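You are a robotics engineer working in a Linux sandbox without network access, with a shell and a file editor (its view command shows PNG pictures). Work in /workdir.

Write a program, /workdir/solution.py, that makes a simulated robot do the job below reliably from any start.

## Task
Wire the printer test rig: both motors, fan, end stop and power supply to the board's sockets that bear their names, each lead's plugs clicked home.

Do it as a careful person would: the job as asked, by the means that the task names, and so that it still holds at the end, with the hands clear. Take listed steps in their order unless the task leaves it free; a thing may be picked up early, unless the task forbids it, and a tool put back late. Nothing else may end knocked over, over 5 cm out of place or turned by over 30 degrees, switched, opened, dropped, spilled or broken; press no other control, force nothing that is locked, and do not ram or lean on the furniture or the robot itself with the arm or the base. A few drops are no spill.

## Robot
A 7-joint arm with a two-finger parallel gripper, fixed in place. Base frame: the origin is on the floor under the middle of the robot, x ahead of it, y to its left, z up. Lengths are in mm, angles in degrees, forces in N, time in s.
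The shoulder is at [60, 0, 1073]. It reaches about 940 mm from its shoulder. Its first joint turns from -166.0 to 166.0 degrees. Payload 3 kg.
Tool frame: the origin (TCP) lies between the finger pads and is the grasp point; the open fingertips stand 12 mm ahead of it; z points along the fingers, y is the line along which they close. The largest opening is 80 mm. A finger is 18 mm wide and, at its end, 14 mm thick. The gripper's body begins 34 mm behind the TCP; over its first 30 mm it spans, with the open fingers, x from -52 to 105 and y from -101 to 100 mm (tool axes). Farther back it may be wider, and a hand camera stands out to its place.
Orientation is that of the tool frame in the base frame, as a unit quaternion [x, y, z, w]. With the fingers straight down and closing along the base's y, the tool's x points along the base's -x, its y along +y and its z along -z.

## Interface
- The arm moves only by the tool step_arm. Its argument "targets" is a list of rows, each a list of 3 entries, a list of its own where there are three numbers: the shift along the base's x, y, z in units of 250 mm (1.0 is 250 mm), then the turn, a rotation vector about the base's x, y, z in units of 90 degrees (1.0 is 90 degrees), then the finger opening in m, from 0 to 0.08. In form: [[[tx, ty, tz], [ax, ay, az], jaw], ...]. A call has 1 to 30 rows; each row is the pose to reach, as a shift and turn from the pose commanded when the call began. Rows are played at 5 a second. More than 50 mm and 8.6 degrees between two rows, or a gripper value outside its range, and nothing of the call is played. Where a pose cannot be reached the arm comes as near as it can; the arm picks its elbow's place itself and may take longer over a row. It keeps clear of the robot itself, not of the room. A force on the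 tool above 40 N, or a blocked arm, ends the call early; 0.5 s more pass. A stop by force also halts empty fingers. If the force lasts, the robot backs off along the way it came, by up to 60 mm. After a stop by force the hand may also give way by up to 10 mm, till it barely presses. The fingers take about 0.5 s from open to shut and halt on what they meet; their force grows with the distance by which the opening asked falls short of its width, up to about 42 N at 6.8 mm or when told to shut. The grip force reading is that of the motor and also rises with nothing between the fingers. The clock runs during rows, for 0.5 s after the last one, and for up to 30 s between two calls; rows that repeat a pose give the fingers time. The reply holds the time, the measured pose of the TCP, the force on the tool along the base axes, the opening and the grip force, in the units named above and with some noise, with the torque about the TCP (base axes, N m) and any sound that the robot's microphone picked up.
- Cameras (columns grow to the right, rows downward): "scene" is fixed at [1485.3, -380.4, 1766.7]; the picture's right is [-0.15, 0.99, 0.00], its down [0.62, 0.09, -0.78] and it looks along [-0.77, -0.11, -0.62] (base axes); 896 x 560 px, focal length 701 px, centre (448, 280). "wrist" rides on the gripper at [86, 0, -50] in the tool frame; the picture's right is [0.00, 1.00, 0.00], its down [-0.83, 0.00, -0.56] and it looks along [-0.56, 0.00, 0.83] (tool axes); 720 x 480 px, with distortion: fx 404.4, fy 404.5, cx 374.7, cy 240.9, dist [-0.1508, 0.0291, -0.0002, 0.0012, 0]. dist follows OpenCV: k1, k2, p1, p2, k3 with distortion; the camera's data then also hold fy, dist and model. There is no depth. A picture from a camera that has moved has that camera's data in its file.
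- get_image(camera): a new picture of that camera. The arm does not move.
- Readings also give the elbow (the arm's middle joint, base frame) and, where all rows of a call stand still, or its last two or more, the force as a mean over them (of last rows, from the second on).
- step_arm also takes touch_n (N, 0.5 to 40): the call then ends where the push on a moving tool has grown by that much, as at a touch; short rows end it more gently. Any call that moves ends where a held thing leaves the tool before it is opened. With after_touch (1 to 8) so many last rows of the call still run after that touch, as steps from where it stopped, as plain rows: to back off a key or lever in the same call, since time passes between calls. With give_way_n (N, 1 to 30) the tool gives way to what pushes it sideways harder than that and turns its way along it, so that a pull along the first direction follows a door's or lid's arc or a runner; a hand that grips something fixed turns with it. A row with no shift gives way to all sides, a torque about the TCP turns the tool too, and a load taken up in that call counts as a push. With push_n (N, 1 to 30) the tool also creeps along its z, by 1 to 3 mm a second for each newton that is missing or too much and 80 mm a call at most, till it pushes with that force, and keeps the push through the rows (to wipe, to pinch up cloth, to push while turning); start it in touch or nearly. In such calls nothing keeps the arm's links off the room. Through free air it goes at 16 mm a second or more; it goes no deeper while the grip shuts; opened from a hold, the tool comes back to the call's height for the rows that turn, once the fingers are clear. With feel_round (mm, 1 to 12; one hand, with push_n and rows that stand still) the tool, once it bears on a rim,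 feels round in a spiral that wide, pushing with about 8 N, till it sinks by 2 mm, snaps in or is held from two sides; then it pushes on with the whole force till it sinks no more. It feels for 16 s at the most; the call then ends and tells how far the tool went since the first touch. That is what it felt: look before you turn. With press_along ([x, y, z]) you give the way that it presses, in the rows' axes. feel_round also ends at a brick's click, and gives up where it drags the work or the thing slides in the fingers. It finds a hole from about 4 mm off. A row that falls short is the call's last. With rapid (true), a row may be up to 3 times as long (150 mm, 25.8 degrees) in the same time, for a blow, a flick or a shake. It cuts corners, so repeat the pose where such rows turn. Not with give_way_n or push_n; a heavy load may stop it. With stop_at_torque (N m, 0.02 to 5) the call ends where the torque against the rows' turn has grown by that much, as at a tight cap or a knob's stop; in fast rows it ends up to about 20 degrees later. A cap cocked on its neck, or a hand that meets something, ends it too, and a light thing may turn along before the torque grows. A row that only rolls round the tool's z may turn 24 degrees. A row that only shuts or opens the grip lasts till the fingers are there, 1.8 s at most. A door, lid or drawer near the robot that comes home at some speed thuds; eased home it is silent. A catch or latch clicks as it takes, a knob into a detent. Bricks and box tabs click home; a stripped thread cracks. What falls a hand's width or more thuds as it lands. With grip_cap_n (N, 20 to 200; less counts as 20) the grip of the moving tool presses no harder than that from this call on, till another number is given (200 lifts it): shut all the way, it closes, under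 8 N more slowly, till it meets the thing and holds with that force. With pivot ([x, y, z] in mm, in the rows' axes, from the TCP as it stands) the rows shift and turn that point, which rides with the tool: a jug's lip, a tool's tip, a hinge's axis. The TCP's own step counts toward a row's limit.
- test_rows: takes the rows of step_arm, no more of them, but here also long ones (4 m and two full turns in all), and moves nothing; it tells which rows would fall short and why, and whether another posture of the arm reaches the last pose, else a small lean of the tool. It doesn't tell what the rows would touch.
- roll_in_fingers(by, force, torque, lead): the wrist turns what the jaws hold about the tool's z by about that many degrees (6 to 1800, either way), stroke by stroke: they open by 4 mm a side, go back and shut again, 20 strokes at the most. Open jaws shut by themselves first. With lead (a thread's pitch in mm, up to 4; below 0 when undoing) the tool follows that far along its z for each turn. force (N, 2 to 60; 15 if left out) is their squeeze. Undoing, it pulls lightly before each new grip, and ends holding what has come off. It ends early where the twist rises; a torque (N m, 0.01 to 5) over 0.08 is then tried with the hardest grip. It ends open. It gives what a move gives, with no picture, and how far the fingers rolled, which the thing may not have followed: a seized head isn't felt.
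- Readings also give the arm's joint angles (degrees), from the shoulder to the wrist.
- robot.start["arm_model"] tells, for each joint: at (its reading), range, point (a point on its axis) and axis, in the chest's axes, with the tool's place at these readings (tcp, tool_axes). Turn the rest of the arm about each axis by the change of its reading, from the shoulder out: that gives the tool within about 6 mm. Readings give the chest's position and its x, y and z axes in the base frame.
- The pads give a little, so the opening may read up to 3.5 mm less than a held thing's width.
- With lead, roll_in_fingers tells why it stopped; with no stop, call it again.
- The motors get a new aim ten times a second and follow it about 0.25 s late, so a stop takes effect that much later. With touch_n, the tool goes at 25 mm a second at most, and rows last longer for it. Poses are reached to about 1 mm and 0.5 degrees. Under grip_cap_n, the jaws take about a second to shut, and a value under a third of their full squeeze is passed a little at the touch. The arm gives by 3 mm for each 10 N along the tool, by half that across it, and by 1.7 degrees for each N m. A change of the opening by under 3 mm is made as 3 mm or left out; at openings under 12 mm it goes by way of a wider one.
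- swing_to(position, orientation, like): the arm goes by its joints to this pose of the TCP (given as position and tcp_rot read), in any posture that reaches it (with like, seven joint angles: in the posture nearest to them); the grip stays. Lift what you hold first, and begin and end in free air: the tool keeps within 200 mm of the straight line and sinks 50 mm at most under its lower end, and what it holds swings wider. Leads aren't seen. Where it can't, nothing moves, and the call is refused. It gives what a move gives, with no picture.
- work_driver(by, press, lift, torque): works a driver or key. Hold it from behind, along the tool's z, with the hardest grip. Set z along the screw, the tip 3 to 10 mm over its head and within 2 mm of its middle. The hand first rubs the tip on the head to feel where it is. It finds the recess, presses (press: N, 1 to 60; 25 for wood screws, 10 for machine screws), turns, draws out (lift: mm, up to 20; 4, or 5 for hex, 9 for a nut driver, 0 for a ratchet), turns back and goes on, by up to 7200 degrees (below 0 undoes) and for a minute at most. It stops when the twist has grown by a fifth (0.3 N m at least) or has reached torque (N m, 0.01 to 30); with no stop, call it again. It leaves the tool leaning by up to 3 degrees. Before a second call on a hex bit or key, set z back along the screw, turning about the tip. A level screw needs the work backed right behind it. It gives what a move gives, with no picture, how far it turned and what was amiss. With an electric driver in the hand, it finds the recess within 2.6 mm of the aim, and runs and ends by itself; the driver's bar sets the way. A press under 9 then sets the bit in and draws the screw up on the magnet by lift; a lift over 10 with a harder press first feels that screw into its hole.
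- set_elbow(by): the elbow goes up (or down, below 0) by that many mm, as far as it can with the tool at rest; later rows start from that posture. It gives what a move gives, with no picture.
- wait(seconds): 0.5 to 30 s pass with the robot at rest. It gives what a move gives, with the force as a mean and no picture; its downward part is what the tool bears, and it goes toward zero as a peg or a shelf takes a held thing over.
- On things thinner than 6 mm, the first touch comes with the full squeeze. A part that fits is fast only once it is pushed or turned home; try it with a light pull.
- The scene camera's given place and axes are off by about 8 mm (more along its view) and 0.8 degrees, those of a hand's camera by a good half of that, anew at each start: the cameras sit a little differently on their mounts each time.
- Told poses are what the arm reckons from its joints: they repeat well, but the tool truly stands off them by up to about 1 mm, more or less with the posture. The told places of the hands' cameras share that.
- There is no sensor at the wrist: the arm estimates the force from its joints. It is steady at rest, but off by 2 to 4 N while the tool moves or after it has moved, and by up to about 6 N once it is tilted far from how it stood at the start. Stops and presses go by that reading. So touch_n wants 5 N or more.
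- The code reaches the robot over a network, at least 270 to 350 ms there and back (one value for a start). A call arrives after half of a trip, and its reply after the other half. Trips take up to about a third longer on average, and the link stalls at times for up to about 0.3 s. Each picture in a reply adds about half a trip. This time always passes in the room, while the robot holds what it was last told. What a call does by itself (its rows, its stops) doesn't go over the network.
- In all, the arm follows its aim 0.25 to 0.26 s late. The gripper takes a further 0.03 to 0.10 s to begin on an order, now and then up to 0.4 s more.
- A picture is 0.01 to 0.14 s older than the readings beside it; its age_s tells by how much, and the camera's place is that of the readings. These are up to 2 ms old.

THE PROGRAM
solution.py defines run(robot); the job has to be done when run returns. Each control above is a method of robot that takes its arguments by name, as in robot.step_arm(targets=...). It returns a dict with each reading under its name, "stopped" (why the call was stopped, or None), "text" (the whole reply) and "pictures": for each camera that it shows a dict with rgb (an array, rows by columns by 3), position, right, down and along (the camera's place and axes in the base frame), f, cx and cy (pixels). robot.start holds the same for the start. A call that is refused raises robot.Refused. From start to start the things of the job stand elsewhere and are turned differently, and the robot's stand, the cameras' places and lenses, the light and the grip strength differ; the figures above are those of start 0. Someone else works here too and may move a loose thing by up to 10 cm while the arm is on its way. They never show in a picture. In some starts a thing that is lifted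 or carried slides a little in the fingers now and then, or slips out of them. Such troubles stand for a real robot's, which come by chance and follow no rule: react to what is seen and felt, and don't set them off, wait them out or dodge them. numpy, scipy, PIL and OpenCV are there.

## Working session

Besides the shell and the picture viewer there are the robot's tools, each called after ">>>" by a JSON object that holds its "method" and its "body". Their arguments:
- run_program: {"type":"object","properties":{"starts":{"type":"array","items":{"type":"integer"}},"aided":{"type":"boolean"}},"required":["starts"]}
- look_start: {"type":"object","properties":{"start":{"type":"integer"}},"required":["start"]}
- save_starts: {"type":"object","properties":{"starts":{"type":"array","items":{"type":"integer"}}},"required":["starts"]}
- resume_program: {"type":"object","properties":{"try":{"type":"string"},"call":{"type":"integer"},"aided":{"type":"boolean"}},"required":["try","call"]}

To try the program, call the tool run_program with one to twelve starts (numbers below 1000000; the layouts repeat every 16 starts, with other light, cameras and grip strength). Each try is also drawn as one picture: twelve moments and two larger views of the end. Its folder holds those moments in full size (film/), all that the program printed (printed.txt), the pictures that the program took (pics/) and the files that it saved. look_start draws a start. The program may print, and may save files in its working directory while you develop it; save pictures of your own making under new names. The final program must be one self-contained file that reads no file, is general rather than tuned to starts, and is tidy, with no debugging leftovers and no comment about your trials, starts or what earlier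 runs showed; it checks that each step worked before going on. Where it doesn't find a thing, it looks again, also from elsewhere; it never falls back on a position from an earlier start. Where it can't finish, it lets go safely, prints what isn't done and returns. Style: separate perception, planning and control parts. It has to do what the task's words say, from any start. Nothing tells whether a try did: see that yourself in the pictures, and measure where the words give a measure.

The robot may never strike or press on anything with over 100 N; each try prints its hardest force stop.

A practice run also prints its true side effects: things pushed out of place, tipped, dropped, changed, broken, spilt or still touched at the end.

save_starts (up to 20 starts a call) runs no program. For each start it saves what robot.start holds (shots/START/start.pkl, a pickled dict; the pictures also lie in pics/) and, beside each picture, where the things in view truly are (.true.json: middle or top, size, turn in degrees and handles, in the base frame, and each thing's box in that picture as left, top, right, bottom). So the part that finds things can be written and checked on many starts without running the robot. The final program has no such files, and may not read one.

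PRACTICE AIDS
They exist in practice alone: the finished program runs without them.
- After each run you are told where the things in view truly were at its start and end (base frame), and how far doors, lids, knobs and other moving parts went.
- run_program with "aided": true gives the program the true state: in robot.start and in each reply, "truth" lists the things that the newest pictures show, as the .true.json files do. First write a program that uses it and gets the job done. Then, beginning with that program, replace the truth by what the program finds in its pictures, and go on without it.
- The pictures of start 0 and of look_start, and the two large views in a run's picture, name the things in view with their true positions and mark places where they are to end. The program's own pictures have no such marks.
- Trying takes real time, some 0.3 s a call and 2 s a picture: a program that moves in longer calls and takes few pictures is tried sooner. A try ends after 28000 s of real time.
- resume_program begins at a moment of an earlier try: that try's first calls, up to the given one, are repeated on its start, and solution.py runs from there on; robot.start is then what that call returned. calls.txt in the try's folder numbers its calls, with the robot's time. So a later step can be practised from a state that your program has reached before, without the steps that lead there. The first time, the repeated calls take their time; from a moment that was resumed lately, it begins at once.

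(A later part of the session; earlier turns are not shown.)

```bash
cd /workdir; cat src/a_model* src/c_plan*
```

```text
"""Wire the printer test rig: five leads, each from a socket of the board to the part of that name.

The plugs lie flat and the sockets face up.  So each plug is picked from above, stood up between the
finger pads by drawing its nose along an upright face of the rig, measured in the hand and pushed home
till it is heard to click.  At the end the hand camera checks that all the sockets are still filled.

Lengths are in mm and angles in degrees.  Once the rig is found, everything is in the rig's frame: the
origin on the bench under the board's middle socket, x towards the motors, y along the row, z up.
"""
import itertools
import re
from collections import Counter, namedtuple

import cv2
import numpy as np
from scipy.optimize import least_squares
from scipy.spatial.transform import Rotation

# ======================================================================================================
# Geometry
# ======================================================================================================

X, Y, Z = np.eye(3)
norm = np.linalg.norm


def turn(axis, degrees):
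    return Rotation.from_rotvec(np.asarray(axis, float) * degrees, degrees=True).as_matrix()


def turn_vector(matrix):
    return Rotation.from_matrix(matrix).as_rotvec(degrees=True)


def heading(v):
    return np.degrees(np.arctan2(v[1], v[0]))


def wrap(angle, middle=0.0):
    return (angle - middle + 180) % 360 - 180 + middle


class Pose:
    """A rigid placement: turn R, then shift p."""

    def __init__(self, R=np.eye(3), p=(0, 0, 0)):
        self.R, self.p = np.asarray(R, float), np.asarray(p, float)

    @staticmethod
    def of(six):
        return Pose(turn(six[3:6], 1), six[:3])

    def __call__(self, points):
        return np.asarray(points, float) @ self.R.T + self.p

    def __matmul__(self, other):
        return Pose(self.R @ other.R, self(other.p))

    def __add__(self, shift):
        return Pose(self.R, self.p + shift)

    @property
    def inv(self):
        return Pose(self.R.T, -self.R.T @ self.p)


DOWN = np.diag([-1.0, 1.0, -1.0])


def hand_turn(yaw, lean=0.0, roll=0.0):
    """Fingers down; a positive lean tips the hand over to its camera's side."""
    return turn(Z, yaw) @ turn(Y, -lean) @ turn(X, roll) @ DOWN


def hand_angles(R):
    yaw, pitch, roll = Rotation.from_matrix(R @ DOWN).as_euler('ZYX', degrees=True)
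    return np.array([yaw, -pitch, roll])


def box(x0, x1, y0, y1, z0, z1):
    return np.array([[x0, y0, z0], [x1, y1, z1]], float)


def corners(block):
    return np.array(list(itertools.product(*block.T)))


def skin(block, step):
    """Points all over the surface of a box."""
    axes = [np.linspace(lo, hi, int(np.ceil((hi - lo) / step)) + 1) for lo, hi in block.T]
    grid = np.stack(np.meshgrid(*axes), -1).reshape(-1, 3)
    return grid[((grid == block[0]) | (grid == block[1])).any(1)]


def box_distance(points, block):
    """Signed distance of points from a box."""
    d = np.maximum(block[0] - points, points - block[1])
    return norm(np.maximum(d, 0), axis=-1) + np.minimum(d.max(-1), 0)


# ======================================================================================================
# What the things are like
# ======================================================================================================

Socket = namedtuple('Socket', 'top height mouth colour')
Lead = namedtuple('Lead', 'name colour nose board device')

SOCKETS = {
    'board X MOTOR': Socket((0, -66, 25.2), 10.6, (6, 14), 'white'),
    'board END STOP': Socket((0, -33, 25.2), 10.6, (7, 10), 'white'),
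    'board FAN': Socket((0, 0, 25.2), 10.6, (6, 7), 'red'),
    'board Y MOTOR': Socket((0, 33, 25.2), 10.6, (6, 14), 'white'),
    'board POWER': Socket((0, 66, 25.2), 10.6, (8, 12), 'yellow'),
    'END STOP': Socket((-0.8, -128, 24), 13, (7, 10), 'white'),
    'FAN': Socket((63.2, -104, 24), 15, (6, 7), 'red'),
    'Y MOTOR': Socket((83, -38, 60), 9, (6, 14), 'white'),
    'X MOTOR': Socket((83, 42, 60), 9, (6, 14), 'white'),
    'POWER SUPPLY': Socket((19.2, 133, 50), 9, (8, 12), 'yellow'),
}
# In the order of the task; the Y motor comes first, as the X motor's cord bows over its socket.
LEADS = [
    Lead('Y motor lead', 'green', (13, 5), 'board Y MOTOR', 'Y MOTOR'),
    Lead('X motor lead', 'blue', (13, 5), 'board X MOTOR', 'X MOTOR'),
    Lead('fan lead', 'red', (6, 5), 'board FAN', 'FAN'),
    Lead('end stop lead', 'white', (9, 6), 'board END STOP', 'END STOP'),
    Lead('power lead', 'yellow', (11, 7), 'board POWER', 'POWER SUPPLY'),
]
CORD_LENGTH, CORD_THICKNESS = 240, 3.5

PARTS = {
    'plate': box(-37.5, 132.5, -170, 170, 0, 9),
    'board': box(-35, 40, -85, 85, 0, 14.6),
    'heat sinks': box(22, 36, -76, 76, 0, 22),
    'switch board': box(-10, 10, -161, -110, 0, 11),
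    'switch': box(-7, 12, -161, -146, 0, 19),
    'fan': box(79, 120, -146, -105, 0, 19),
    'right motor': box(72, 117, -59, -17, 0, 51),
    'left motor': box(72, 117, 21, 63, 0, 51),
    'supply': box(-5, 123, 102, 164, 0, 41),
}
PARTS.update({name: box(s.top[0] - 8, s.top[0] + 8, s.top[1] - 9.5, s.top[1] + 9.5, 0, s.top[2])
              for name, s in SOCKETS.items()})
LABELS = [box(-27, -14, -157, -101, 0, 9.2), box(-27, -14, 102, 164, 0, 9.2), box(55, 69, -150, -117, 0, 9.2),
          box(54, 68, -67, -9, 0, 9.2), box(54, 68, 13, 71, 0, 9.2)]
BENCH = box(-2000, 2000, -2000, 2000, -100, 0)
BEHIND_RIG = [box(189, 500, -200, -25, 0, 25), box(180, 500, -25, 420, 0, 40), box(180, 500, -25, 75, 0, 100)]
WORK_AREA = [box(-200, 190, -750, 550, -8, 130), box(-200, 270, -750, -200, -8, 130)]

# A plug's frame: the origin in the body's front face, x across its width, z along the nose.
PLUG_BODY = box(-8, 8, -5.5, 5.5, -20, 0)
PLUG_RELIEF = box(-3, 3, -3, 3, -26, -20)
PLUG_MIDDLE = np.array([0, 0, -10.0])
NOSE_LENGTH = 7


def nose_box(lead):
    w, t = lead.nose
    return box(-w / 2, w / 2, -t / 2, t / 2, 0, NOSE_LENGTH)


def seated(socket, flip=1):
    """The pose of a plug that is home in that socket."""
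    return Pose(np.array([[0, flip, 0], [flip, 0, 0], [0, 0, -1]]), SOCKETS[socket].top)


# The arm: the lengths between its joints, the angle that the forearm's offset makes, the last joint's middle.
UPPER_ARM, FOREARM, WRIST_OFFSET, HAND_LENGTH = 326.6, 392.8, 88, 207
FOREARM_OFFSET, TWIST_MIDDLE = 12.1, -45

# The hand, in the tool frame.
PAD = box(-9, 9, 0, 14, -11, 12)
HAND_BLOCKS = [box(-19, 19, -101, 101, -100, -35), box(-52, -19, -18, 18, -88, -50),
               box(-45, 48, -45, 45, -200, -110)]
CAMERA_OUTLINE = np.array([[103, -56], [115, -76], [94, -90], [30, -103], [77, -71], [103, -56]], float)
CAMERA_AT, CAMERA_ALONG = np.array([86, 0, -50.0]), np.array([-0.56, 0, 0.83])


def stand_angle(held):
    """By how much the nose of a plug with that pose in the tool frame points off the fingers, camera-wards."""
    return np.degrees(np.arctan2(held.R[0, 2], held.R[2, 2]))


def held_across(held):
    """Whether the pads hold a plug with that pose in the tool frame across its width (0) or its thickness (1)."""
    return int(np.argmax(abs(held.R[1, :2])))


def pad_patch(held):
    """Middle and area of the patch where the pads cover a plug with that pose in the tool frame."""
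    x, z = np.meshgrid(np.arange(-8.5, 9), np.arange(-10.5, 12))
    patch = np.c_[x.ravel(), np.zeros(x.size), z.ravel()]
    patch = patch[box_distance(held.inv(patch + [0, held(PLUG_MIDDLE)[1], 0]), PLUG_BODY) <= 0]
    return (patch.mean(0) if len(patch) else np.zeros(3)), len(patch)


def finger_blocks(opening):
    blocks = []
    for block in (PAD, box(-9, 9, 0, 20, -18, -11), box(-10, 10, 0, 26, -35, -18)):
        near = block + [0, opening / 2, 0]
        blocks += [near, np.sort(near * [1, -1, 1], axis=0)]
    return blocks


# ======================================================================================================
# Planning
# ======================================================================================================

Grasp = namedtuple('Grasp', 'pose approach opening width held cost')
Wall = namedtuple('Wall', 'point height')
Posture = namedtuple('Posture', 'azimuth stretch bend twist')

STAND_ANGLES = (25, 21, 17, 13, 9, 5)           # between the fingers and a plug that has been stood up
READY = 11                                      # how far off that angle a plug still goes in with ease
STEEPEST = 105                                  # the greatest angle from which it can be stood up
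OVERSHOOT = 2                                   # makes up for the pads' give while a plug is stood up
LEAST_HOOK = 3.2                                # how far at least its nose has to reach down behind the wall
LEAST_BEND = 16                                 # with a straighter wrist the arm's last joints wind up
MOST_CANT = (23, 33)                            # beyond it the pads jam on a plug's edges: across its width, its thickness
BODY_MARGIN = 3
APPROACH = 45                                   # the length of the straight way in to a grasp
PINCH_OPENING = 14                              # the fingers' opening round a cord
HOPELESS = 20                                   # the cost of a grasp that only serves to move a plug
SHALLOW = 80                                    # mm2: with less of a plug between the pads, that is all a grasp does
ON_SUPPLY = (105, 141, 41)
# Level places within a cord's length of each socket, where the lead's other plug can wait.
PARKING = {
    'board Y MOTOR': [ON_SUPPLY], 'Y MOTOR': [(70, -205, 0)],
    'board FAN': [(98, 146, 41)], 'FAN': [(75, -230, 0)],
    'board POWER': [(70, 225, 0), ON_SUPPLY], 'POWER SUPPLY': [(65, 235, 0)],
    'board X MOTOR': [(85, -230, 0), (30, -230, 0)], 'X MOTOR': [(85, 150, 41)],
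    'board END STOP': [(80, -218, 0), (30, -212, 0)], 'END STOP': [(60, -250, 0)],
}
GRASP_ANGLES = np.array(list(itertools.product(range(0, 360, 10), (-30, -20, -10, 0, 8, 16, 24, 32), range(-24, 25, 8))))
GRASP_TURNS = np.array([hand_turn(*angles) for angles in GRASP_ANGLES])


def hand_body_points():
    grow = np.array([[-BODY_MARGIN], [BODY_MARGIN]])
    rim = np.concatenate([np.linspace(a, b, 8) for a, b in zip(CAMERA_OUTLINE, CAMERA_OUTLINE[1:])])
    camera = [np.c_[rim[:, 0] + 1, np.full(len(rim), y), rim[:, 1] + BODY_MARGIN] for y in (-15, -5, 5, 15)]
    return np.concatenate([skin(b + grow, step) for b, step in zip(HAND_BLOCKS, (9, 10, 25))] + camera)


HAND_BODY = hand_body_points()


def hand_points(opening):
    return np.concatenate([skin(b, 4.6) for b in finger_blocks(opening)] + [HAND_BODY])


def plug_points(lead):
    return np.concatenate([skin(PLUG_BODY, 5), skin(nose_box(lead), 4)])


def upright(angle, across=0):
    """The best pose in the tool frame for a plug that is held across its width (0) or its thickness (1)."""
    R = turn(Y, angle) @ turn(Z, 0 if across else 90)
    return Pose(R, [-1, 0, 8] - R @ PLUG_MIDDLE)


def winding(pose, tether):
    """How far a cord has to go round the fingers from the held plug to the place where it is fast."""
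    return 0.0 if tether is None else wrap(heading(tether - pose.p) - hand_angles(pose.R)[0])


def swivel(held, degrees):
    """A held plug after a small turn by a push on its nose: it turns about a point behind the pads' patch."""
    R = turn(Y, degrees)
    centre = pad_patch(held)[0] - Z * 3
    return Pose(R, centre - R @ centre) @ held


class Swing:
    """How the hand turns a held plug about its nose, which is hooked behind a wall that looks along y."""

    def __init__(self, lead, held, goal, wall, lean, margin):
        self.wall, self.lean, self.turns, self.tips, self.plugs = wall, lean, [], [], []
        nose = corners(nose_box(lead))[1::2]
        tip = nose[np.argmax(held(nose) @ turn(Y, stand_angle(held)) @ X)]
        start, end = stand_angle(held), goal - OVERSHOOT
        self.depth = 6.0
        for angle in np.linspace(start, end, max(2, int((start - end) / 4) + 2)):
            R = hand_turn(90, np.interp(angle - end, (0, 50), (min(lean, end + 6), lean)))
            held = swivel(held, angle - stand_angle(held))
            self.turns.append(R)
            self.plugs.append(held)
            self.tips.append(held(tip) * [1, 0, 1])
            _, ahead, above = R @ (PAD[1] * [1, 0, 1] - self.tips[-1])
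            self.depth = min(self.depth, wall.height - np.ptp(held(nose) @ R[2]), above - margin if ahead < 0.5 else np.inf)
        self.depth = max(self.depth, LEAST_HOOK)
        self.last = len(self.turns) - 1

    def pose(self, step, ahead=0):
        """The hand's pose that pushes the plug on by some steps, yet stays as low as the step that it is at."""
        k = min(step + ahead, self.last)
        R = self.turns[k]
        aside, down = R @ self.tips[k], R @ self.tips[step] + Z * self.depth
        return Pose(R, self.wall.point - [*aside[:2], down[2]])

    def step_at(self, pose):
        """How many steps the wall must have turned the plug with the hand at that pose."""
        return max(0, int((pose(self.tips)[:, 1] < self.wall.point[1] + 0.4).sum()) - 1)


class Planner:
    """Knows what stands where and what the arm reaches; works out poses and ways for the hand."""

    def __init__(self, shoulder):
        self.shoulder = shoulder
        self.plugged = set()

    # ---- room and reach

    def clearance(self, points):
        """The least distance from the points to the bench, the rig and the plugs that are in."""
        blocks = [BENCH, *PARTS.values(), *BEHIND_RIG]
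        for name in self.plugged:
            blocks += [box(-5.5, 5.5, -8, 8, 0, 20) + SOCKETS[name].top, box(-3, 3, -3, 3, 20, 29) + SOCKETS[name].top]
        points = points[points[:, 2] < 130]
        if not len(points):
            return 30.0
        low, high = points.min(0) - 30, points.max(0) + 30
        near = [b for b in blocks if (b[0] < high).all() and (b[1] > low).all()]
        return min([30.0] + [box_distance(points[points[:, 2] < b[1, 2] + 30], b).min(initial=30) for b in near])

    def yaw_middle(self, p):
        """The hand's yaw at which its last joint is in the middle of its range."""
        return heading(p - self.shoulder) - TWIST_MIDDLE

    def posture(self, pose):
        """With the elbow up: the wrist's bearing and distance from the shoulder, its bend and the last joint."""
        along = pose.R[:, 2]
        flange = pose.p - HAND_LENGTH * along - self.shoulder
        forearm, first = flange, None
        for _ in range(4):
            outward = forearm - along * (forearm @ along)
            wrist = flange - WRIST_OFFSET * outward / norm(outward)
            stretch, azimuth = norm(wrist), heading(wrist)
            d = np.clip(stretch, 100, UPPER_ARM + FOREARM - 1)
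            at_wrist = np.arccos((d * d + FOREARM ** 2 - UPPER_ARM ** 2) / (2 * d * FOREARM))
            slope = np.arcsin(wrist[2] / stretch) - at_wrist - np.radians(FOREARM_OFFSET)
            forearm = np.r_[wrist[:2] / norm(wrist[:2]) * np.cos(slope), np.sin(slope)]
            bend = np.degrees(np.arccos(forearm @ along))
< truncated lines 344-346 >
...return first._replace(bend=bend * np.sign(forearm @ outward))
        twist = np.degrees(np.arctan2(outward @ pose.R[:, 1], -outward @ pose.R[:, 0]))
        return Posture(azimuth, stretch, bend, wrap(twist, TWIST_MIDDLE))

    def strain(self, pose):
        """Under 0 where the arm takes the pose with ease, over 1 where it can't."""
        _, stretch, bend, twist = self.posture(pose)
        return max((stretch - 692) / 20, (250 - stretch) / 25, (LEAST_BEND - bend) / 30, (abs(twist - TWIST_MIDDLE) - 145) / 14)

    def eased(self, pose):
        """The pose, leaning as much more as the reach asks, or as much less as keeps the wrist bent."""
        across = turn(Z, heading(pose.p - self.shoulder)) @ Y
        leaning = [Pose(turn(across, -more) @ pose.R, pose.p) for more in sorted(range(-48, 41, 4), key=abs)]
        return next((pose for pose in leaning if self.strain(pose) <= 0), None) or min(leaning, key=self.strain)

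    def level(self, pose):
        """The pose with the fingers as nearly straight down as the arm takes with ease; high up, drawn within reach."""
        R, outward = hand_turn(hand_angles(pose.R)[0]), turn(Z, heading(pose.p - self.shoulder)) @ X
        level = self.eased(Pose(R, pose.p))
        while level.p[2] > 250 and self.posture(level).stretch > 708:
            level = self.eased(Pose(R, level.p - outward * 20))
        return level

    def tipped(self, place):
        """The hand's pose at that place with its back, the side away from the camera, well down."""
        return self.eased(Pose(hand_turn(90, -55), place))

    def levelled(self, waypoints):
        """The waypoints and enough poses between them, all level, so that the lean follows the hand's turning."""
        legs = zip(waypoints, waypoints[1:])
        return [self.level(pose) for pose in waypoints[:1] + [pose for a, b in legs for pose in self.between(a, b, 250, 40)]]

    def plain_joints(self, pose):
        """About the joint angles for that pose with the elbow up and the shoulder not wound."""
        azimuth, _, bend, twist = self.posture(pose)
        return [azimuth, 0, 0, 110, 0, bend, twist]

    def plug_angle(self, socket, across=0):
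        """The stand angle with which a plug that is so held is best brought to that socket; it may turn out steeper."""
        def cost(angle):
            home = seated(socket) @ upright(angle).inv
            strain = max(0.0, self.strain(Pose(hand_turn(0, angle), home.p)))
            return strain + (not self.insertions(upright(angle - READY), socket))

        def cramped(angle):
            return sum(not self.insertions(upright(angle + more, 1), socket) for more in (3, 8))

        best = min(STAND_ANGLES, key=cost)
        return min(STAND_ANGLES[STAND_ANGLES.index(best):], key=cramped) if across else best

    def takes(self, socket, across):
        """Whether there is room for the hand at that socket with a plug that is so held."""
        return bool(self.insertions(upright(self.plug_angle(socket, across) + 3, across), socket))

    def stands(self, held, socket):
        """Whether the held plug needs no more standing up for that socket."""
        over = stand_angle(held) - self.plug_angle(socket, held_across(held))
        return over < 4 or (over <= READY and bool(self.insertions(held, socket)))

    def between(self, a, b, mm=45.0, degrees=8.0):
        """Poses from a (not included) to b, which keep the last joint within its range."""
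        ends = [hand_angles(pose.R) for pose in (a, b)]
        for angles, pose in zip(ends, (a, b)):
            angles[0] = wrap(angles[0], self.yaw_middle(pose.p - HAND_LENGTH * pose.R[:, 2]))
        change = ends[1] - ends[0]
        swing = np.hypot(abs(change[0]) + abs(change[2]), change[1])
        n = max(1, int(np.ceil(max(norm(b.p - a.p) / mm, swing / degrees))))
        return [Pose(hand_turn(*(ends[0] + change * k / n)), a.p + (b.p - a.p) * k / n) for k in range(1, n + 1)]

    def way(self, start, goal, points, least=0.0, margin=8.0):
        """Waypoints up, across and down, no higher than it takes to keep the points clear."""
        for z in np.arange(max(least, min(start.p[2], goal.p[2])), 300, 10):
            a, b = (pose + Z * max(0, z - pose.p[2]) for pose in (start, goal))
            if all(self.clearance(pose(points)) >= margin for pose in self.between(a, b, 15, 10)):
                return [a, b, goal]
        return [start, goal]

    def view(self, target, distance, yaw=0.0, lean=0.0):
        """The hand's pose that has the target in the middle of its picture; it leans as its reach asks."""
        turns = [hand_turn(yaw, lean + more) for more in sorted(range(-30, 41, 5), key=abs)]
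        poses = [Pose(R, np.asarray(target, float) - R @ (CAMERA_AT + distance * CAMERA_ALONG)) for R in turns]
        return min(poses, key=lambda pose: max(0.0, self.strain(pose)))

    def tether(self, lead):
        """Where the lead's cord is fast, if one of its plugs is in."""
        for name in (lead.board, lead.device):
            if name in self.plugged:
                return seated(name)([0, 0, PLUG_RELIEF[0, 2]])
        return None

    def under_cord(self, place):
        """Whether the cord of a wired lead may run over that place, where a finger would hook it."""
        runs = [np.linspace(SOCKETS[lead.board].top, SOCKETS[lead.device].top, 12)
                for lead in LEADS if {lead.board, lead.device} <= self.plugged]
        return any(norm((points - place)[:, :2], axis=1).min() < 45 for points in runs)

    # ---- picking

    def grasp(self, plug, others, socket, missed):
        """The best way to pick that plug for that socket, or None; it shuns other leads' points and missed grasps."""
        goals = [self.plug_angle(socket, across) for across in (0, 1)]
        narrow = 4.0 if self.takes(socket, 1) else HOPELESS
        choices = []
        for (_, lean, roll), R in zip(GRASP_ANGLES, turn(Z, heading(-plug.R[:, 2])) @ GRASP_TURNS):
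            held = Pose(R.T @ plug.R)
            across = held_across(held)
            skew = np.degrees(np.arccos(min(1.0, abs(held.R[1, across]))))
            angle = stand_angle(held)
            canted = np.degrees(np.arctan2(abs(held.R[1, 1 - across]), abs(held.R[1, across])))
            if skew > 38 or canted > MOST_CANT[across] or abs(angle) > 125:
                continue
            work = 1.5 + max(0, angle - 90) / 5 if goals[across] < angle < STEEPEST else HOPELESS
            if abs(angle - goals[across]) < READY:
                work = 0.0
            work += sum(4 for pose in missed if norm(pose.p - plug.p) < 25 and norm(pose.R - R) < 0.4)
            choices.append((work + (skew / 12) ** 2 + abs(lean) / 30 + abs(roll) / 10 + narrow * across, R, across, skew))
        best = None
        for cost, R, across, skew in sorted(choices, key=lambda choice: choice[0]):
            if best and cost >= best.cost:
                break
            width = 2 * PLUG_BODY[1, across]
            for spare, more in ((12, 0.0), (6, 1.0)):
                grasp = self.grasp_with(plug, R, width, width + spare + skew / 3, others)
                if grasp and (not best or cost + more + grasp.cost < best.cost):
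                    best = grasp._replace(cost=cost + more + grasp.cost)
        return best

    def grasp_with(self, plug, R, width, opening, others=np.zeros((0, 3))):
        """The deepest grasp with the hand so turned; its cost is that of its flaws."""
        angle = stand_angle(Pose(R.T @ plug.R))
        sideways = R @ turn(Y, angle - 90 * np.sign(angle)) @ Z
        pose = Pose(R, plug([0, 0, -13]) - R[:, 2] * 6.3)
        if self.strain(pose) > 1:
            return None
        hand = hand_points(opening)
        for _ in range(7):
            missing = 1.0 - self.clearance(pose(hand))
            if missing < 0.05:
                break
            pose = pose + R[:, 2] * -max(0.4, missing)
        held = self.squared(pose.inv @ plug)
        area = pad_patch(held)[1]
        if missing >= 0.05 or area < 35:
            return None
        for approach in (sideways, R[:, 2]):
            if min(self.clearance((pose + approach * -back)(hand)) for back in (8, 18, 30, APPROACH)) >= 0.9:
                between = box(-10, 10, -opening / 2 - 15, opening / 2 + 15, -25, 16)
                in_the_way = (box_distance(pose.inv(others), between) < 0).sum()
                cost = max(0, 140 - area) / 12 + 2 * max(0, self.strain(pose)) + min(8, np.sqrt(in_the_way))
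                return Grasp(pose, approach, opening, width, held, cost + HOPELESS * (area < SHALLOW))
        return None

    def pinch(self, stretches, leads, ends, missed):
        """The hand's pose that pinches one of those stretches of a cord, near an end and clear of the leads' points."""
        hand, found = hand_points(PINCH_OPENING), []
        between = box(-11, 11, -PINCH_OPENING / 2 - 15, PINCH_OPENING / 2 + 15, -60, 14)
        for (middle, along), side in itertools.product(stretches, (1, -1)):
            pose = self.level(Pose(hand_turn(heading(along * side)), middle))
            pose = pose + pose.R[:, 2] * -3
            for _ in range(4):
                pose = pose + pose.R[:, 2] * min(0.0, self.clearance(pose(hand)))
            depth = PAD[1, 2] - pose.inv(middle)[2]
            if abs(along[2]) > 0.8 or depth < -1 or self.clearance(pose(hand)) < -0.3 or self.strain(pose) > 1:
                continue
            inside = leads[box_distance(pose.inv(leads), between) < 0]
            strays = (norm(np.cross(inside - middle, along), axis=1) > 5).sum()
            far = min([norm(middle - end) for end in ends], default=0)
            awkward = 2 * max(0, self.strain(pose)) + abs(hand_angles(pose.R)[0]) / 180
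            tried = sum(norm(other.p - pose.p) < 15 for other in missed)
            cost = strays / 3 + far / 40 + max(0, 5 - depth) / 2 + awkward + HOPELESS * tried
            found.append((cost, pose))
        return min(found, key=lambda f: f[0])[1] if found else None

    def lay_down(self, points, held, spot, cord):
        """The hand's pose that has the held plug just over a spot: nearly lying, its tail to where its cord goes."""
        flat, yaw = float(np.clip(stand_angle(held) - 90, -30, 30)), heading(cord - spot)
        choices = sorted(itertools.product(range(-150, 151, 15), range(0, 61, 5)), key=lambda c: abs(c[0]) + 2 * c[1])
        poses = [Pose(hand_turn(yaw + aside, flat + more), spot) for aside, more in choices if flat + more <= 40]
        lowered = []
        for pose in sorted(poses, key=lambda pose: max(0.0, self.strain(pose)))[:40]:
            pose = pose + (Z * 25 - pose.R @ held(PLUG_MIDDLE))
            for _ in range(6):
                pose = pose + Z * (1.5 - self.clearance(pose(points)))
            lowered.append(pose)
            if pose(held(corners(PLUG_BODY)))[:, 2].min() < spot[2] + 9:
                return pose
        return min(lowered, key=lambda pose: pose.p[2])

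    @staticmethod
    def squared(held):
        """A plug's pose in the tool frame once the pads have closed on it."""
        across = held_across(held)
        axis = held.R[:, across] * np.sign(held.R[1, across])
        R = Rotation.align_vectors([Y], [axis])[0].as_matrix() @ held.R
        return Pose(R, held(PLUG_MIDDLE) * [1, 0, 1] - R @ PLUG_MIDDLE)

    # ---- standing a plug up between the pads

    def walls(self):
        """Upright faces of the rig that look to the left, over which the hand leans with a well bent wrist."""
        for name, socket in SOCKETS.items():
            if name not in self.plugged:
                yield Wall(socket.top + Y * 9.5, socket.height)
        yield Wall(np.r_[56, PARTS['supply'][1, 1:]], 30)

    def swing(self, lead, held, socket, near, margin=2.2, blocked=()):
        """The best way to stand up a plug that is near that place for that socket, or None.

        The fingertips are to pass over the wall by the margin; swings like the blocked ones come last.
        """
        hand, goal, tether = hand_points(16), self.plug_angle(socket, held_across(held)), self.tether(lead)
        found = []
        for wall, lean in itertools.product(self.walls(), (48, 42, 36, 31)):
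            slant = stand_angle(held) - lean
            if slant > 64 or (lean == 48 and slant < 48):
                continue
            swing = Swing(lead, held, goal, wall, lean, margin)
            start = swing.pose(0) + Y * 3
            poses = [start + Z * 15, swing.pose(swing.last)] + [swing.pose(k) for k in range(0, swing.last, 3)]
            wound = abs(winding(poses[1], tether))
            if tether is not None and norm((start.p - tether)[:2]) + wound / 4 > CORD_LENGTH - 55:
                continue
            strain = max(self.strain(pose) for pose in poses)
            poses += [swing.pose(k, 3) + Z * 1.5 for k in range(0, swing.last, 3)]
            swept = [(start @ held)(skin(PLUG_BODY, 5))] + [pose(hand) for pose in poses]
            if strain > 1 or min(map(self.clearance, swept)) < 0.7:
                continue
            detour = norm((wall.point - near)[:2]) + (0 if tether is None else norm((wall.point - SOCKETS[socket].top)[:2]))
            cost = detour / 70 + max(0, slant - 45) / 5 + 6 - swing.depth + 3 * max(0, strain) + max(0, wound - 150) / 10
            cost += sum(4 + 4 * (lean >= other.lean) for other in blocked if norm(other.wall.point - wall.point) < 1)
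            found.append((cost, swing))
        return min(found, key=lambda f: f[0])[1] if found else None

    def layings(self, lead):
        """The sockets that may take the lead's first plug, each with a place for the second one to wait; on the left first."""
        found, plugged = [], self.plugged
        for first, second in ((lead.board, lead.device), (lead.device, lead.board)):
            self.plugged = plugged - {second} | {first}
            if first == lead.board or self.swing(lead, upright(85) + [4, 0, -1.5], second, SOCKETS[first].top):
                found += [(first, np.array(spot, float)) for spot in PARKING[first]]
        self.plugged = plugged
        return sorted(found, key=lambda laying: laying[1][1] < 0)

    # ---- plugging in

    def insertions(self, held, socket, tether=None):
        """The hand's poses with the held plug home in the socket, the best first."""
        centred = held + Y * -held(PLUG_MIDDLE)[1]
        hand = hand_points(abs(held.R[1]) @ [16, 11, 0] + 3)
        found = []
        for flip in (1, -1):
            pose = seated(socket, flip) @ centred.inv
            room = min(self.clearance((pose + Z * up)(hand)) for up in (0, 15))
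            if room > -0.7 and self.clearance(pose(HAND_BODY)) > 0.5 and self.strain(pose) <= 1:
                cost = max(0, self.strain(pose)) + abs(hand_angles(pose.R)[0]) / 30 + abs(winding(pose, tether)) / 90
                found.append((cost, seated(socket, flip) @ held.inv))
        return [pose for _, pose in sorted(found, key=lambda f: f[0])]
```

```bash
cd /workdir; sed -n 1,330p src/e_job.py
```

```text
# ======================================================================================================
# The job
# ======================================================================================================

class Setback(Exception):
    """A step didn't work; the job may go on with another try."""


class OutOfReach(Setback):
    """A plug can't be had where it lies."""


SEARCH = [(40, 300, 0), (40, -330, 0), (40, 0, 20), (40, -480, 0), (40, 450, 0), (140, 260, 0), (140, -300, 0)]
ABOVE_CORDS = 210                               # the fingertips pass over the wired leads from this height on
HANGING = np.array([48, 0, -205.0])             # where a lead's other plug hangs from a level hand with no yaw
# From where that plug would be level with the ground: the hand's way that tips it over on to its broad side.
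TOPPLE = np.array([(0, 0, 50), (0, 0, 22), (-10, 0, 10), (-22, 0, -2), (-36, 0, -20), (-48, 0, -45)], float)
LANE = 260                                      # how far at least from the rig's middle a lead is put down
TRIES = 20
FIRM = 95                                       # mm2: with less of it between the pads, a plug is picked again
GRIP, EASY_GRIP = 32, 20                        # N: holds a plug against its socket's catch; lets a stiff one swivel
# Where the nose feels for a socket's mouth, off the aim: the camera is least sure along its line of sight.
PROBES = [(0, 0), (2, 0), (-2, 0), (4, 0), (-4, 0), (1, 1.6), (1, -1.6), (-1.5, 1.6), (-1.5, -1.6), (6, 0), (-6, 0)]
# The push (N) and the plug's tilt, try by try: the catch only takes a plug that is straight to a few degrees.
PUSHES = [(16, 0), (16, 4), (16, -4), (17, 8), (17, -8), (20, 0), (20, 5), (20, -5), (20, 12), (20, -12)]


class Job:
    def __init__(self, robot):
        self.arm = Arm(robot)
        self.shoulder = np.add(robot.start['chest position'], robot.start['arm_model']['point'][1])
        self.plan = Planner(self.shoulder)
        self.tool_from_camera = camera_pose(robot.start['pictures']['wrist']).inv @ self.arm.pose
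        self.mount, self.gains = Pose(), np.ones(3)
        self.lead = LEADS[0]                    # the lead that is being wired
        self.held = None                        # the pose of its plug in the tool frame
        self.places = {}                        # where a lead's loose plug was last seen or put
        self.lanes = {}                         # how far to the left a lead has its place on the bench
        self.search = list(SEARCH)              # where else to look, the last place that had a lead first
        self.layings = Counter()                # how often a lead's second plug has been set down to wait
        self.tangles = Counter()                # how often a lead has been caught on the hand
        self.searches = 0                       # how many searches have come to nothing
        self.missed = []                        # the grasps that have led to nothing
        self.blocked = []                       # the swings where something was in the way
        self.pops = 0                           # the plugs that were heard coming out and are accounted for

    @property
    def tether(self):
        return self.plan.tether(self.lead)

    def points(self, opening=0.0):
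        """The hand and the plug in it."""
        hand = hand_points(max(self.arm.width, opening))
        return hand if self.held is None else np.concatenate([hand, self.held(plug_points(self.lead))])

    # ---- moving

    def go(self, *waypoints, mm=45.0, **options):
        poses, last = [], self.arm.aim
        for pose in waypoints:
            if norm(pose.p - last.p) + norm(pose.R - last.R) > 0.01:
                poses += self.plan.between(last, pose, mm)
            last = pose
        return self.arm.follow(poses, **options)

    def move(self, *waypoints, **options):
        if not self.go(*waypoints, **options):
            raise Setback(self.arm.hitch)

    def travel(self, goal, least=0.0, via=(), **options):
        """Goes there over whatever stands between, or by the waypoints given; no lower than least on the way."""
        start, plan = self.arm.aim, self.plan
        points = self.points(options.get('jaw', 0))
        if not via and norm(goal.p - start.p) + norm(turn_vector(goal.R @ start.R.T)) < 50:
            self.move(*plan.way(start, goal, points, least), **options)
        else:
            way = [*via, goal] if via else plan.way(plan.level(start), plan.level(goal), points, least)
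            self.move(*plan.levelled([start, *way]), goal, **options)

    def carry(self, goal):
        """Takes the held plug there; a cord that is fast is drawn out first, lest its slack catch on the turning hand."""
        start, tether, via = self.arm.aim, self.tether, []
        far = norm((goal.p - start.p)[:2]) > 50 or abs(winding(goal, tether) - winding(start, tether)) > 30
        if tether is not None and far:
            yaw = hand_angles(goal.R)[0]
            self.move(self.plan.eased(start + Z * max(0, 125 - start.p[2])), mm=30)
            via = [Pose(hand_turn(yaw), tether + turn(Z, yaw) @ [-50, 0, 145]), goal + Z * max(0, 125 - goal.p[2])]
        self.travel(goal, via=via, mm=30)

    def carry_hanging(self, goal, spot, doubts=False):
        """Lifts the whole lead by the held plug, lays its other plug down at the spot and goes on to the goal.

        With doubts, it goes on only if that plug is seen to hang free.
        """
        start, hanging = self.arm.aim, turn(Z, hand_angles(goal.R)[0]) @ HANGING
        low = Pose(goal.R, spot - hanging)
        height = ABOVE_CORDS - 30 if self.plan.plugged and start.p[1] * low.p[1] < 0 else 100
        up, over = (Pose(pose.R, [*pose.p[:2], height - HANGING[2]]) for pose in (start, low))
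        self.travel(self.plan.level(over), via=[up], mm=35, rest=5)
        seen = find_hanging(self.view(), self.lead, over.p + hanging)
        if seen is not None:
            # A bow fore or aft comes out of the cord as it goes slack; one to the side stays.
            sideways = goal.R[:, 1]
            low = low + sideways * np.clip(sideways @ (over.p + hanging - seen), -50, 50)
        elif doubts:
            self.tangles[self.lead] += 1
            raise Setback('its other plug does not hang free')
        toppling = [low + shift for shift in TOPPLE]
        way = goal.p - toppling[-1].p
        arc = [toppling[-1] + way * [np.sin(a), np.sin(a), 1 - np.cos(a)] for a in np.linspace(0, np.pi / 2, 11)[1:-1]]
        self.travel(goal, via=toppling + arc, mm=25)
        self.places[self.lead] = spot

    def shed(self):
        """Wipes off on to the bench a lead that may have caught on the back of the hand."""
        arm, plan = self.arm, self.plan
        spot = np.array([10, np.copysign(320, arm.aim.p[1]), 40])
        tipped = plan.tipped(spot)
        self.travel(plan.level(Pose(tipped.R, spot + Z * 40)), ABOVE_CORDS + 60, jaw=30)
        self.go(tipped, tipped + Y * -70, mm=20, touch_n=15)
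        self.go(plan.eased(arm.aim + Z * 120), mm=30)

    def unwind(self):
        """The shoulder winds up over many moves; this sets it straight again, high above the rig."""
        arm, plan = self.arm, self.plan
        high = plan.level(Pose(DOWN, [-40, np.clip(arm.aim.p[1], -200, 200), 330]))
        joints, bearing = arm.reply['joint angles'], plan.posture(arm.aim).azimuth + heading(arm.frame.R[:, 0])
        if abs(joints[0] - bearing) > 65 or abs(joints[2]) > 75:
            self.travel(high, ABOVE_CORDS)
            arm.change_posture(plan.plain_joints(high) + np.eye(7)[0] * heading(arm.frame.R[:, 0]))

    # ---- looking

    def view(self):
        arm = self.arm
        view = View(arm.picture(), arm.frame, self.mount, self.gains)
        view.add_hand(arm.frame.inv @ view.told @ self.tool_from_camera, arm.width)
        return view

    def look(self, target, distance=260, yaw=0):
        """Three views of a place, side by side."""
        self.unwind()
        middle = self.plan.view(target, distance, yaw)
        side = middle.R[:, 1] * 75 * (np.sign(middle.R[:, 1] @ (self.arm.aim.p - middle.p)) or 1)
        poses = [self.plan.eased(pose) for pose in (middle + side, middle, middle + -side)]
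        self.travel(poses[0], ABOVE_CORDS, jaw=80)
        views = [self.view()]
        for pose in poses[1:]:
            self.go(pose)
            views.append(self.view())
        return views

    def work_in(self, frame):
        self.arm.work_in(frame)
        self.plan.shoulder = frame.inv(self.shoulder)

    def find_rig(self):
        arm = self.arm
        lookouts = [Pose(hand_turn(yaw), turn(Z, yaw) @ [reach, 0, BENCH_HEIGHT + 370])
                    for reach in (520, 420) for yaw in (0, -35, 35, -70, 70)]
        for least, lookout in [(2.7, None)] + list(itertools.product((2.7, 1.8), lookouts)):
            if lookout:
                self.go(lookout)
            spotted = spot_rig(arm.picture() if lookout else arm.robot.start['pictures']['wrist'], least)
            if not spotted:
                continue
            self.work_in(rig_pose(*spotted[0]))
            pictures = []
            for yaw, lean, y in ((-55, 0, -20), (0, -22, 0), (55, 0, 20), (0, 15, 50), (0, 15, -50)):
                self.go(self.plan.view((35, y, 30), 270, yaw, lean), jaw=80, rest=1)
                pictures.append(arm.picture())
            survey = survey_rig(pictures, *spotted)
            if survey:
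                frame, self.mount, self.gains = survey
                self.work_in(frame)
                return
            self.work_in(Pose())
        raise Setback('the rig was not found')

    def find_loose(self):
        """The views that show loose plugs of the lead, and those plugs."""
        tether = self.tether
        known = [self.places[self.lead]] if self.lead in self.places else []
        around = self.search if tether is None else [tether * [1, 1, 0] + [30, y, 0] for y in (0, 130, -130)]
        for place in known + around:
            if tether is not None and norm((place - tether)[:2]) > CORD_LENGTH:
                continue
            views = self.look(place, yaw=(0, 50, -50)[self.searches % 3])
            plugs = find_plugs(views, self.lead, self.plan.plugged)
            if plugs:
                self.search.sort(key=lambda other: other is not place)
                self.places[self.lead] = plugs[0](PLUG_MIDDLE)
                self.lanes.setdefault(self.lead, np.mean([plug.p[1] for plug in plugs]))
                self.searches = 0
                return views, plugs
        self.searches += 1
        raise OutOfReach('no loose plug was found')

    def measure(self, doubt, *others):
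        """Looks how the plug sits between the pads: as expected, as one of the others or, failing that, anyhow."""
        arm = self.arm
        if not arm.grips:
            raise Setback('the plug is not in the hand')
        view = self.view()
        seen = find_held(view, self.lead, self.held, arm.width, doubt)
        rivals = [find_held(view, self.lead, other, arm.width, doubt) for other in others]
        if stand_angle(self.held) < 45 and max(sighting.score for sighting in [seen] + rivals) < 0.48:
            guesses = [slipped(self.held, 0, 0, 0, angle - stand_angle(self.held)) for angle in (10, 50, 90)]
            rivals += [find_held(view, self.lead, guess, arm.width, (4, 16)) for guess in guesses]
        self.held = max([seen] + [rival for rival in rivals if rival.score > seen.score + 0.12], key=lambda s: s.score).pose
        return view

    # ---- taking and leaving a plug

    def pick(self, socket):
        """Picks a loose plug of the lead for that socket."""
        plan, lead = self.plan, self.lead
        views, plugs = self.find_loose()
        options = []
        for plug in plugs:
            grasp = plan.grasp(plug, leads_near(views, plug), socket, self.missed)
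            free, under = free_strand(views, lead, plug) if self.tether is None else (0, None)
            risk = HOPELESS if plan.under_cord(plug(PLUG_MIDDLE)) and self.layings[lead] < 4 else 0
            # Held by the plug that lay nearer to the rig, a lead hangs without a sideways bow.
            if grasp and (self.tether is None or grasp.cost + risk < HOPELESS):
                options.append((grasp.cost + risk + abs(plug.p[1]) / 8 - free / 4, grasp, plug, under))
        if not options:
            raise OutOfReach('no plug can be gripped where it lies')
        _, grasp, plug, under = min(options, key=lambda option: option[0])
        self.travel(grasp.pose + grasp.approach * -APPROACH, self.arm.aim.p[2], jaw=50)
        seen = refine_plug(views + [self.view()], lead, plug, [other(PLUG_MIDDLE) for other in plugs])
        if seen.score < 0.5:
            raise Setback('the plug has moved')
        grasp = plan.grasp_with(seen.pose, grasp.pose.R, grasp.width, grasp.opening) or grasp
        self.move(grasp.pose + grasp.approach * -20, mm=15, jaw=grasp.opening)
        self.missed.append(grasp.pose)
        self.take(grasp.pose, grasp.width, grasp.held)
        self.move(self.arm.aim + Z * 30, mm=15)
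        self.measure((2, 4))
        if pad_patch(self.held)[1] < min(FIRM, pad_patch(grasp.held)[1] - 30):
            self.go(grasp.pose, mm=5, touch_n=8)
            self.release(8)
            raise Setback('the plug has slid in the fingers')
        if pad_patch(grasp.held)[1] < SHALLOW:
            raise Setback('the plug is held by an edge only')
        if self.tangles[lead] and self.tether is None:
            # With the plug's tail down, a loop of its own cord slides off.
            self.move(plan.eased(self.arm.aim + Z * 120), plan.tipped([*self.arm.aim.p[:2], 290]), mm=20, rest=5)
        elif under is not None:
            # Lifted right there, the cord is steep and the other lead slides off it.
            self.move(*(plan.level(Pose(self.arm.aim.R, under + Z * z)) for z in (100, 290)), mm=15)

    def pinch_cord(self):
        """Takes a loose lead by its cord, where neither plug can be gripped; gives the length that will hang down."""
        arm, lead = self.arm, self.lead
        place = self.places.get(lead, self.search[0])
        views = self.look(place) + self.look(place, yaw=65)
        block = box(-130, 130, -130, 130, 1.5, 160) + np.multiply(place, [1, 1, 0])
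        points = {other: lead_points(views, other, block) for other in LEADS}
        ends = [plug(PLUG_RELIEF.mean(0)) for plug in find_plugs(views[:3], lead, self.plan.plugged)]
        pose = self.plan.pinch(cord_stretches(points[lead]), np.concatenate(list(points.values())), ends, self.missed)
        if not pose:
            raise Setback('the cord can not be pinched where it lies')
        self.travel(pose + pose.R[:, 2] * -40, ABOVE_CORDS, jaw=PINCH_OPENING)
        self.missed.append(pose)
        self.reach(pose)
        self.shut()
        if not arm.pinches:
            raise Setback('the fingers missed the cord')
        return -HANGING[2] - min([norm(pose.p - end) for end in ends] + [100])

    def lay_out(self, length):
        """Lifts a lead by its pinched cord, of which that length hangs down, and lays it along the free bench."""
        plan, start = self.plan, self.arm.aim
        spot = np.array([0, self.free_lane(), 0])
        up, over = (plan.level(Pose(R, [*p[:2], ABOVE_CORDS + length])) for R, p in ((start.R, start.p), (DOWN, spot)))
        self.move(plan.eased(start + Z * 60), mm=5, touch_n=14)
        self.move(up, over, mm=30, rest=5)
        arc = [spot + [0.6 * length * np.sin(a), a * 15, 20 + length * np.cos(a)] for a in np.linspace(0, np.pi / 2, 14)]
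        self.move(*(plan.level(Pose(DOWN, p)) for p in arc), mm=20)
        self.places[self.lead] = spot + X * 40
        self.release(30, rise=25)
        self.shake_off()

    def free_lane(self):
        """How far to the left the lead can be put down: in its own place, but well clear of the rig."""
        lane = self.lanes.get(self.lead, LANE)
        return np.copysign(np.clip(abs(lane), LANE, 420), lane)

    def reach(self, pose):
        """Feels its way to the pose; tells whether it got there, or nearly."""
        near = pose + pose.R[:, 2] * -3
        poses = self.plan.between(self.arm.aim, near, 5) + self.plan.between(near, pose, 1.1)
        return self.arm.follow(poses, touch_n=8) or norm(self.arm.pose.p - pose.p) < 4.5

    def shut(self):
        """Shuts the fingers; if they run up on something, a little higher."""
        if not self.arm.follow([], jaw=0, rest=1, grip_cap_n=GRIP):
            self.arm.follow([self.arm.aim + Z], rest=2)

    def take(self, pose, width, held):
        """Shuts the fingers on a plug of that width, which is to be so held with the hand at that pose."""
        arm = self.arm
        if not self.reach(pose):
            raise Setback('something is in the way of the fingers')
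        self.shut()
        if not arm.grips or abs(arm.width - width + 0.5) > 1.5:
            raise Setback('the fingers did not close squarely on the plug')
        self.held = arm.pose.inv @ pose @ held

    def release(self, spare=4.5, then=None, rise=90):
        """Lets go and draws the hand out along its fingers; then it rises, with that opening."""
        arm = self.arm
        arm.follow([Pose(arm.aim.R, arm.pose.p)])
        arm.follow([], jaw=max(arm.width, 11) + spare, rest=1)
        self.held = None
        if arm.aim.p[2] < ABOVE_CORDS:
            self.go(arm.aim + arm.aim.R[:, 2] * -25, mm=12)
            self.go(self.plan.eased(arm.aim + Z * rise), mm=30, jaw=then)

    def grip_seated(self, socket, *angles):
        """Takes hold of the plug in that socket, at one of those stand angles if there is room for it."""
        plan = self.plan
        plan.plugged.discard(socket)
        holds = [(home, upright(angle)) for angle in (*angles, plan.plug_angle(socket))
                 for home in plan.insertions(upright(angle), socket)]
        plan.plugged.add(socket)
        if not holds:
```

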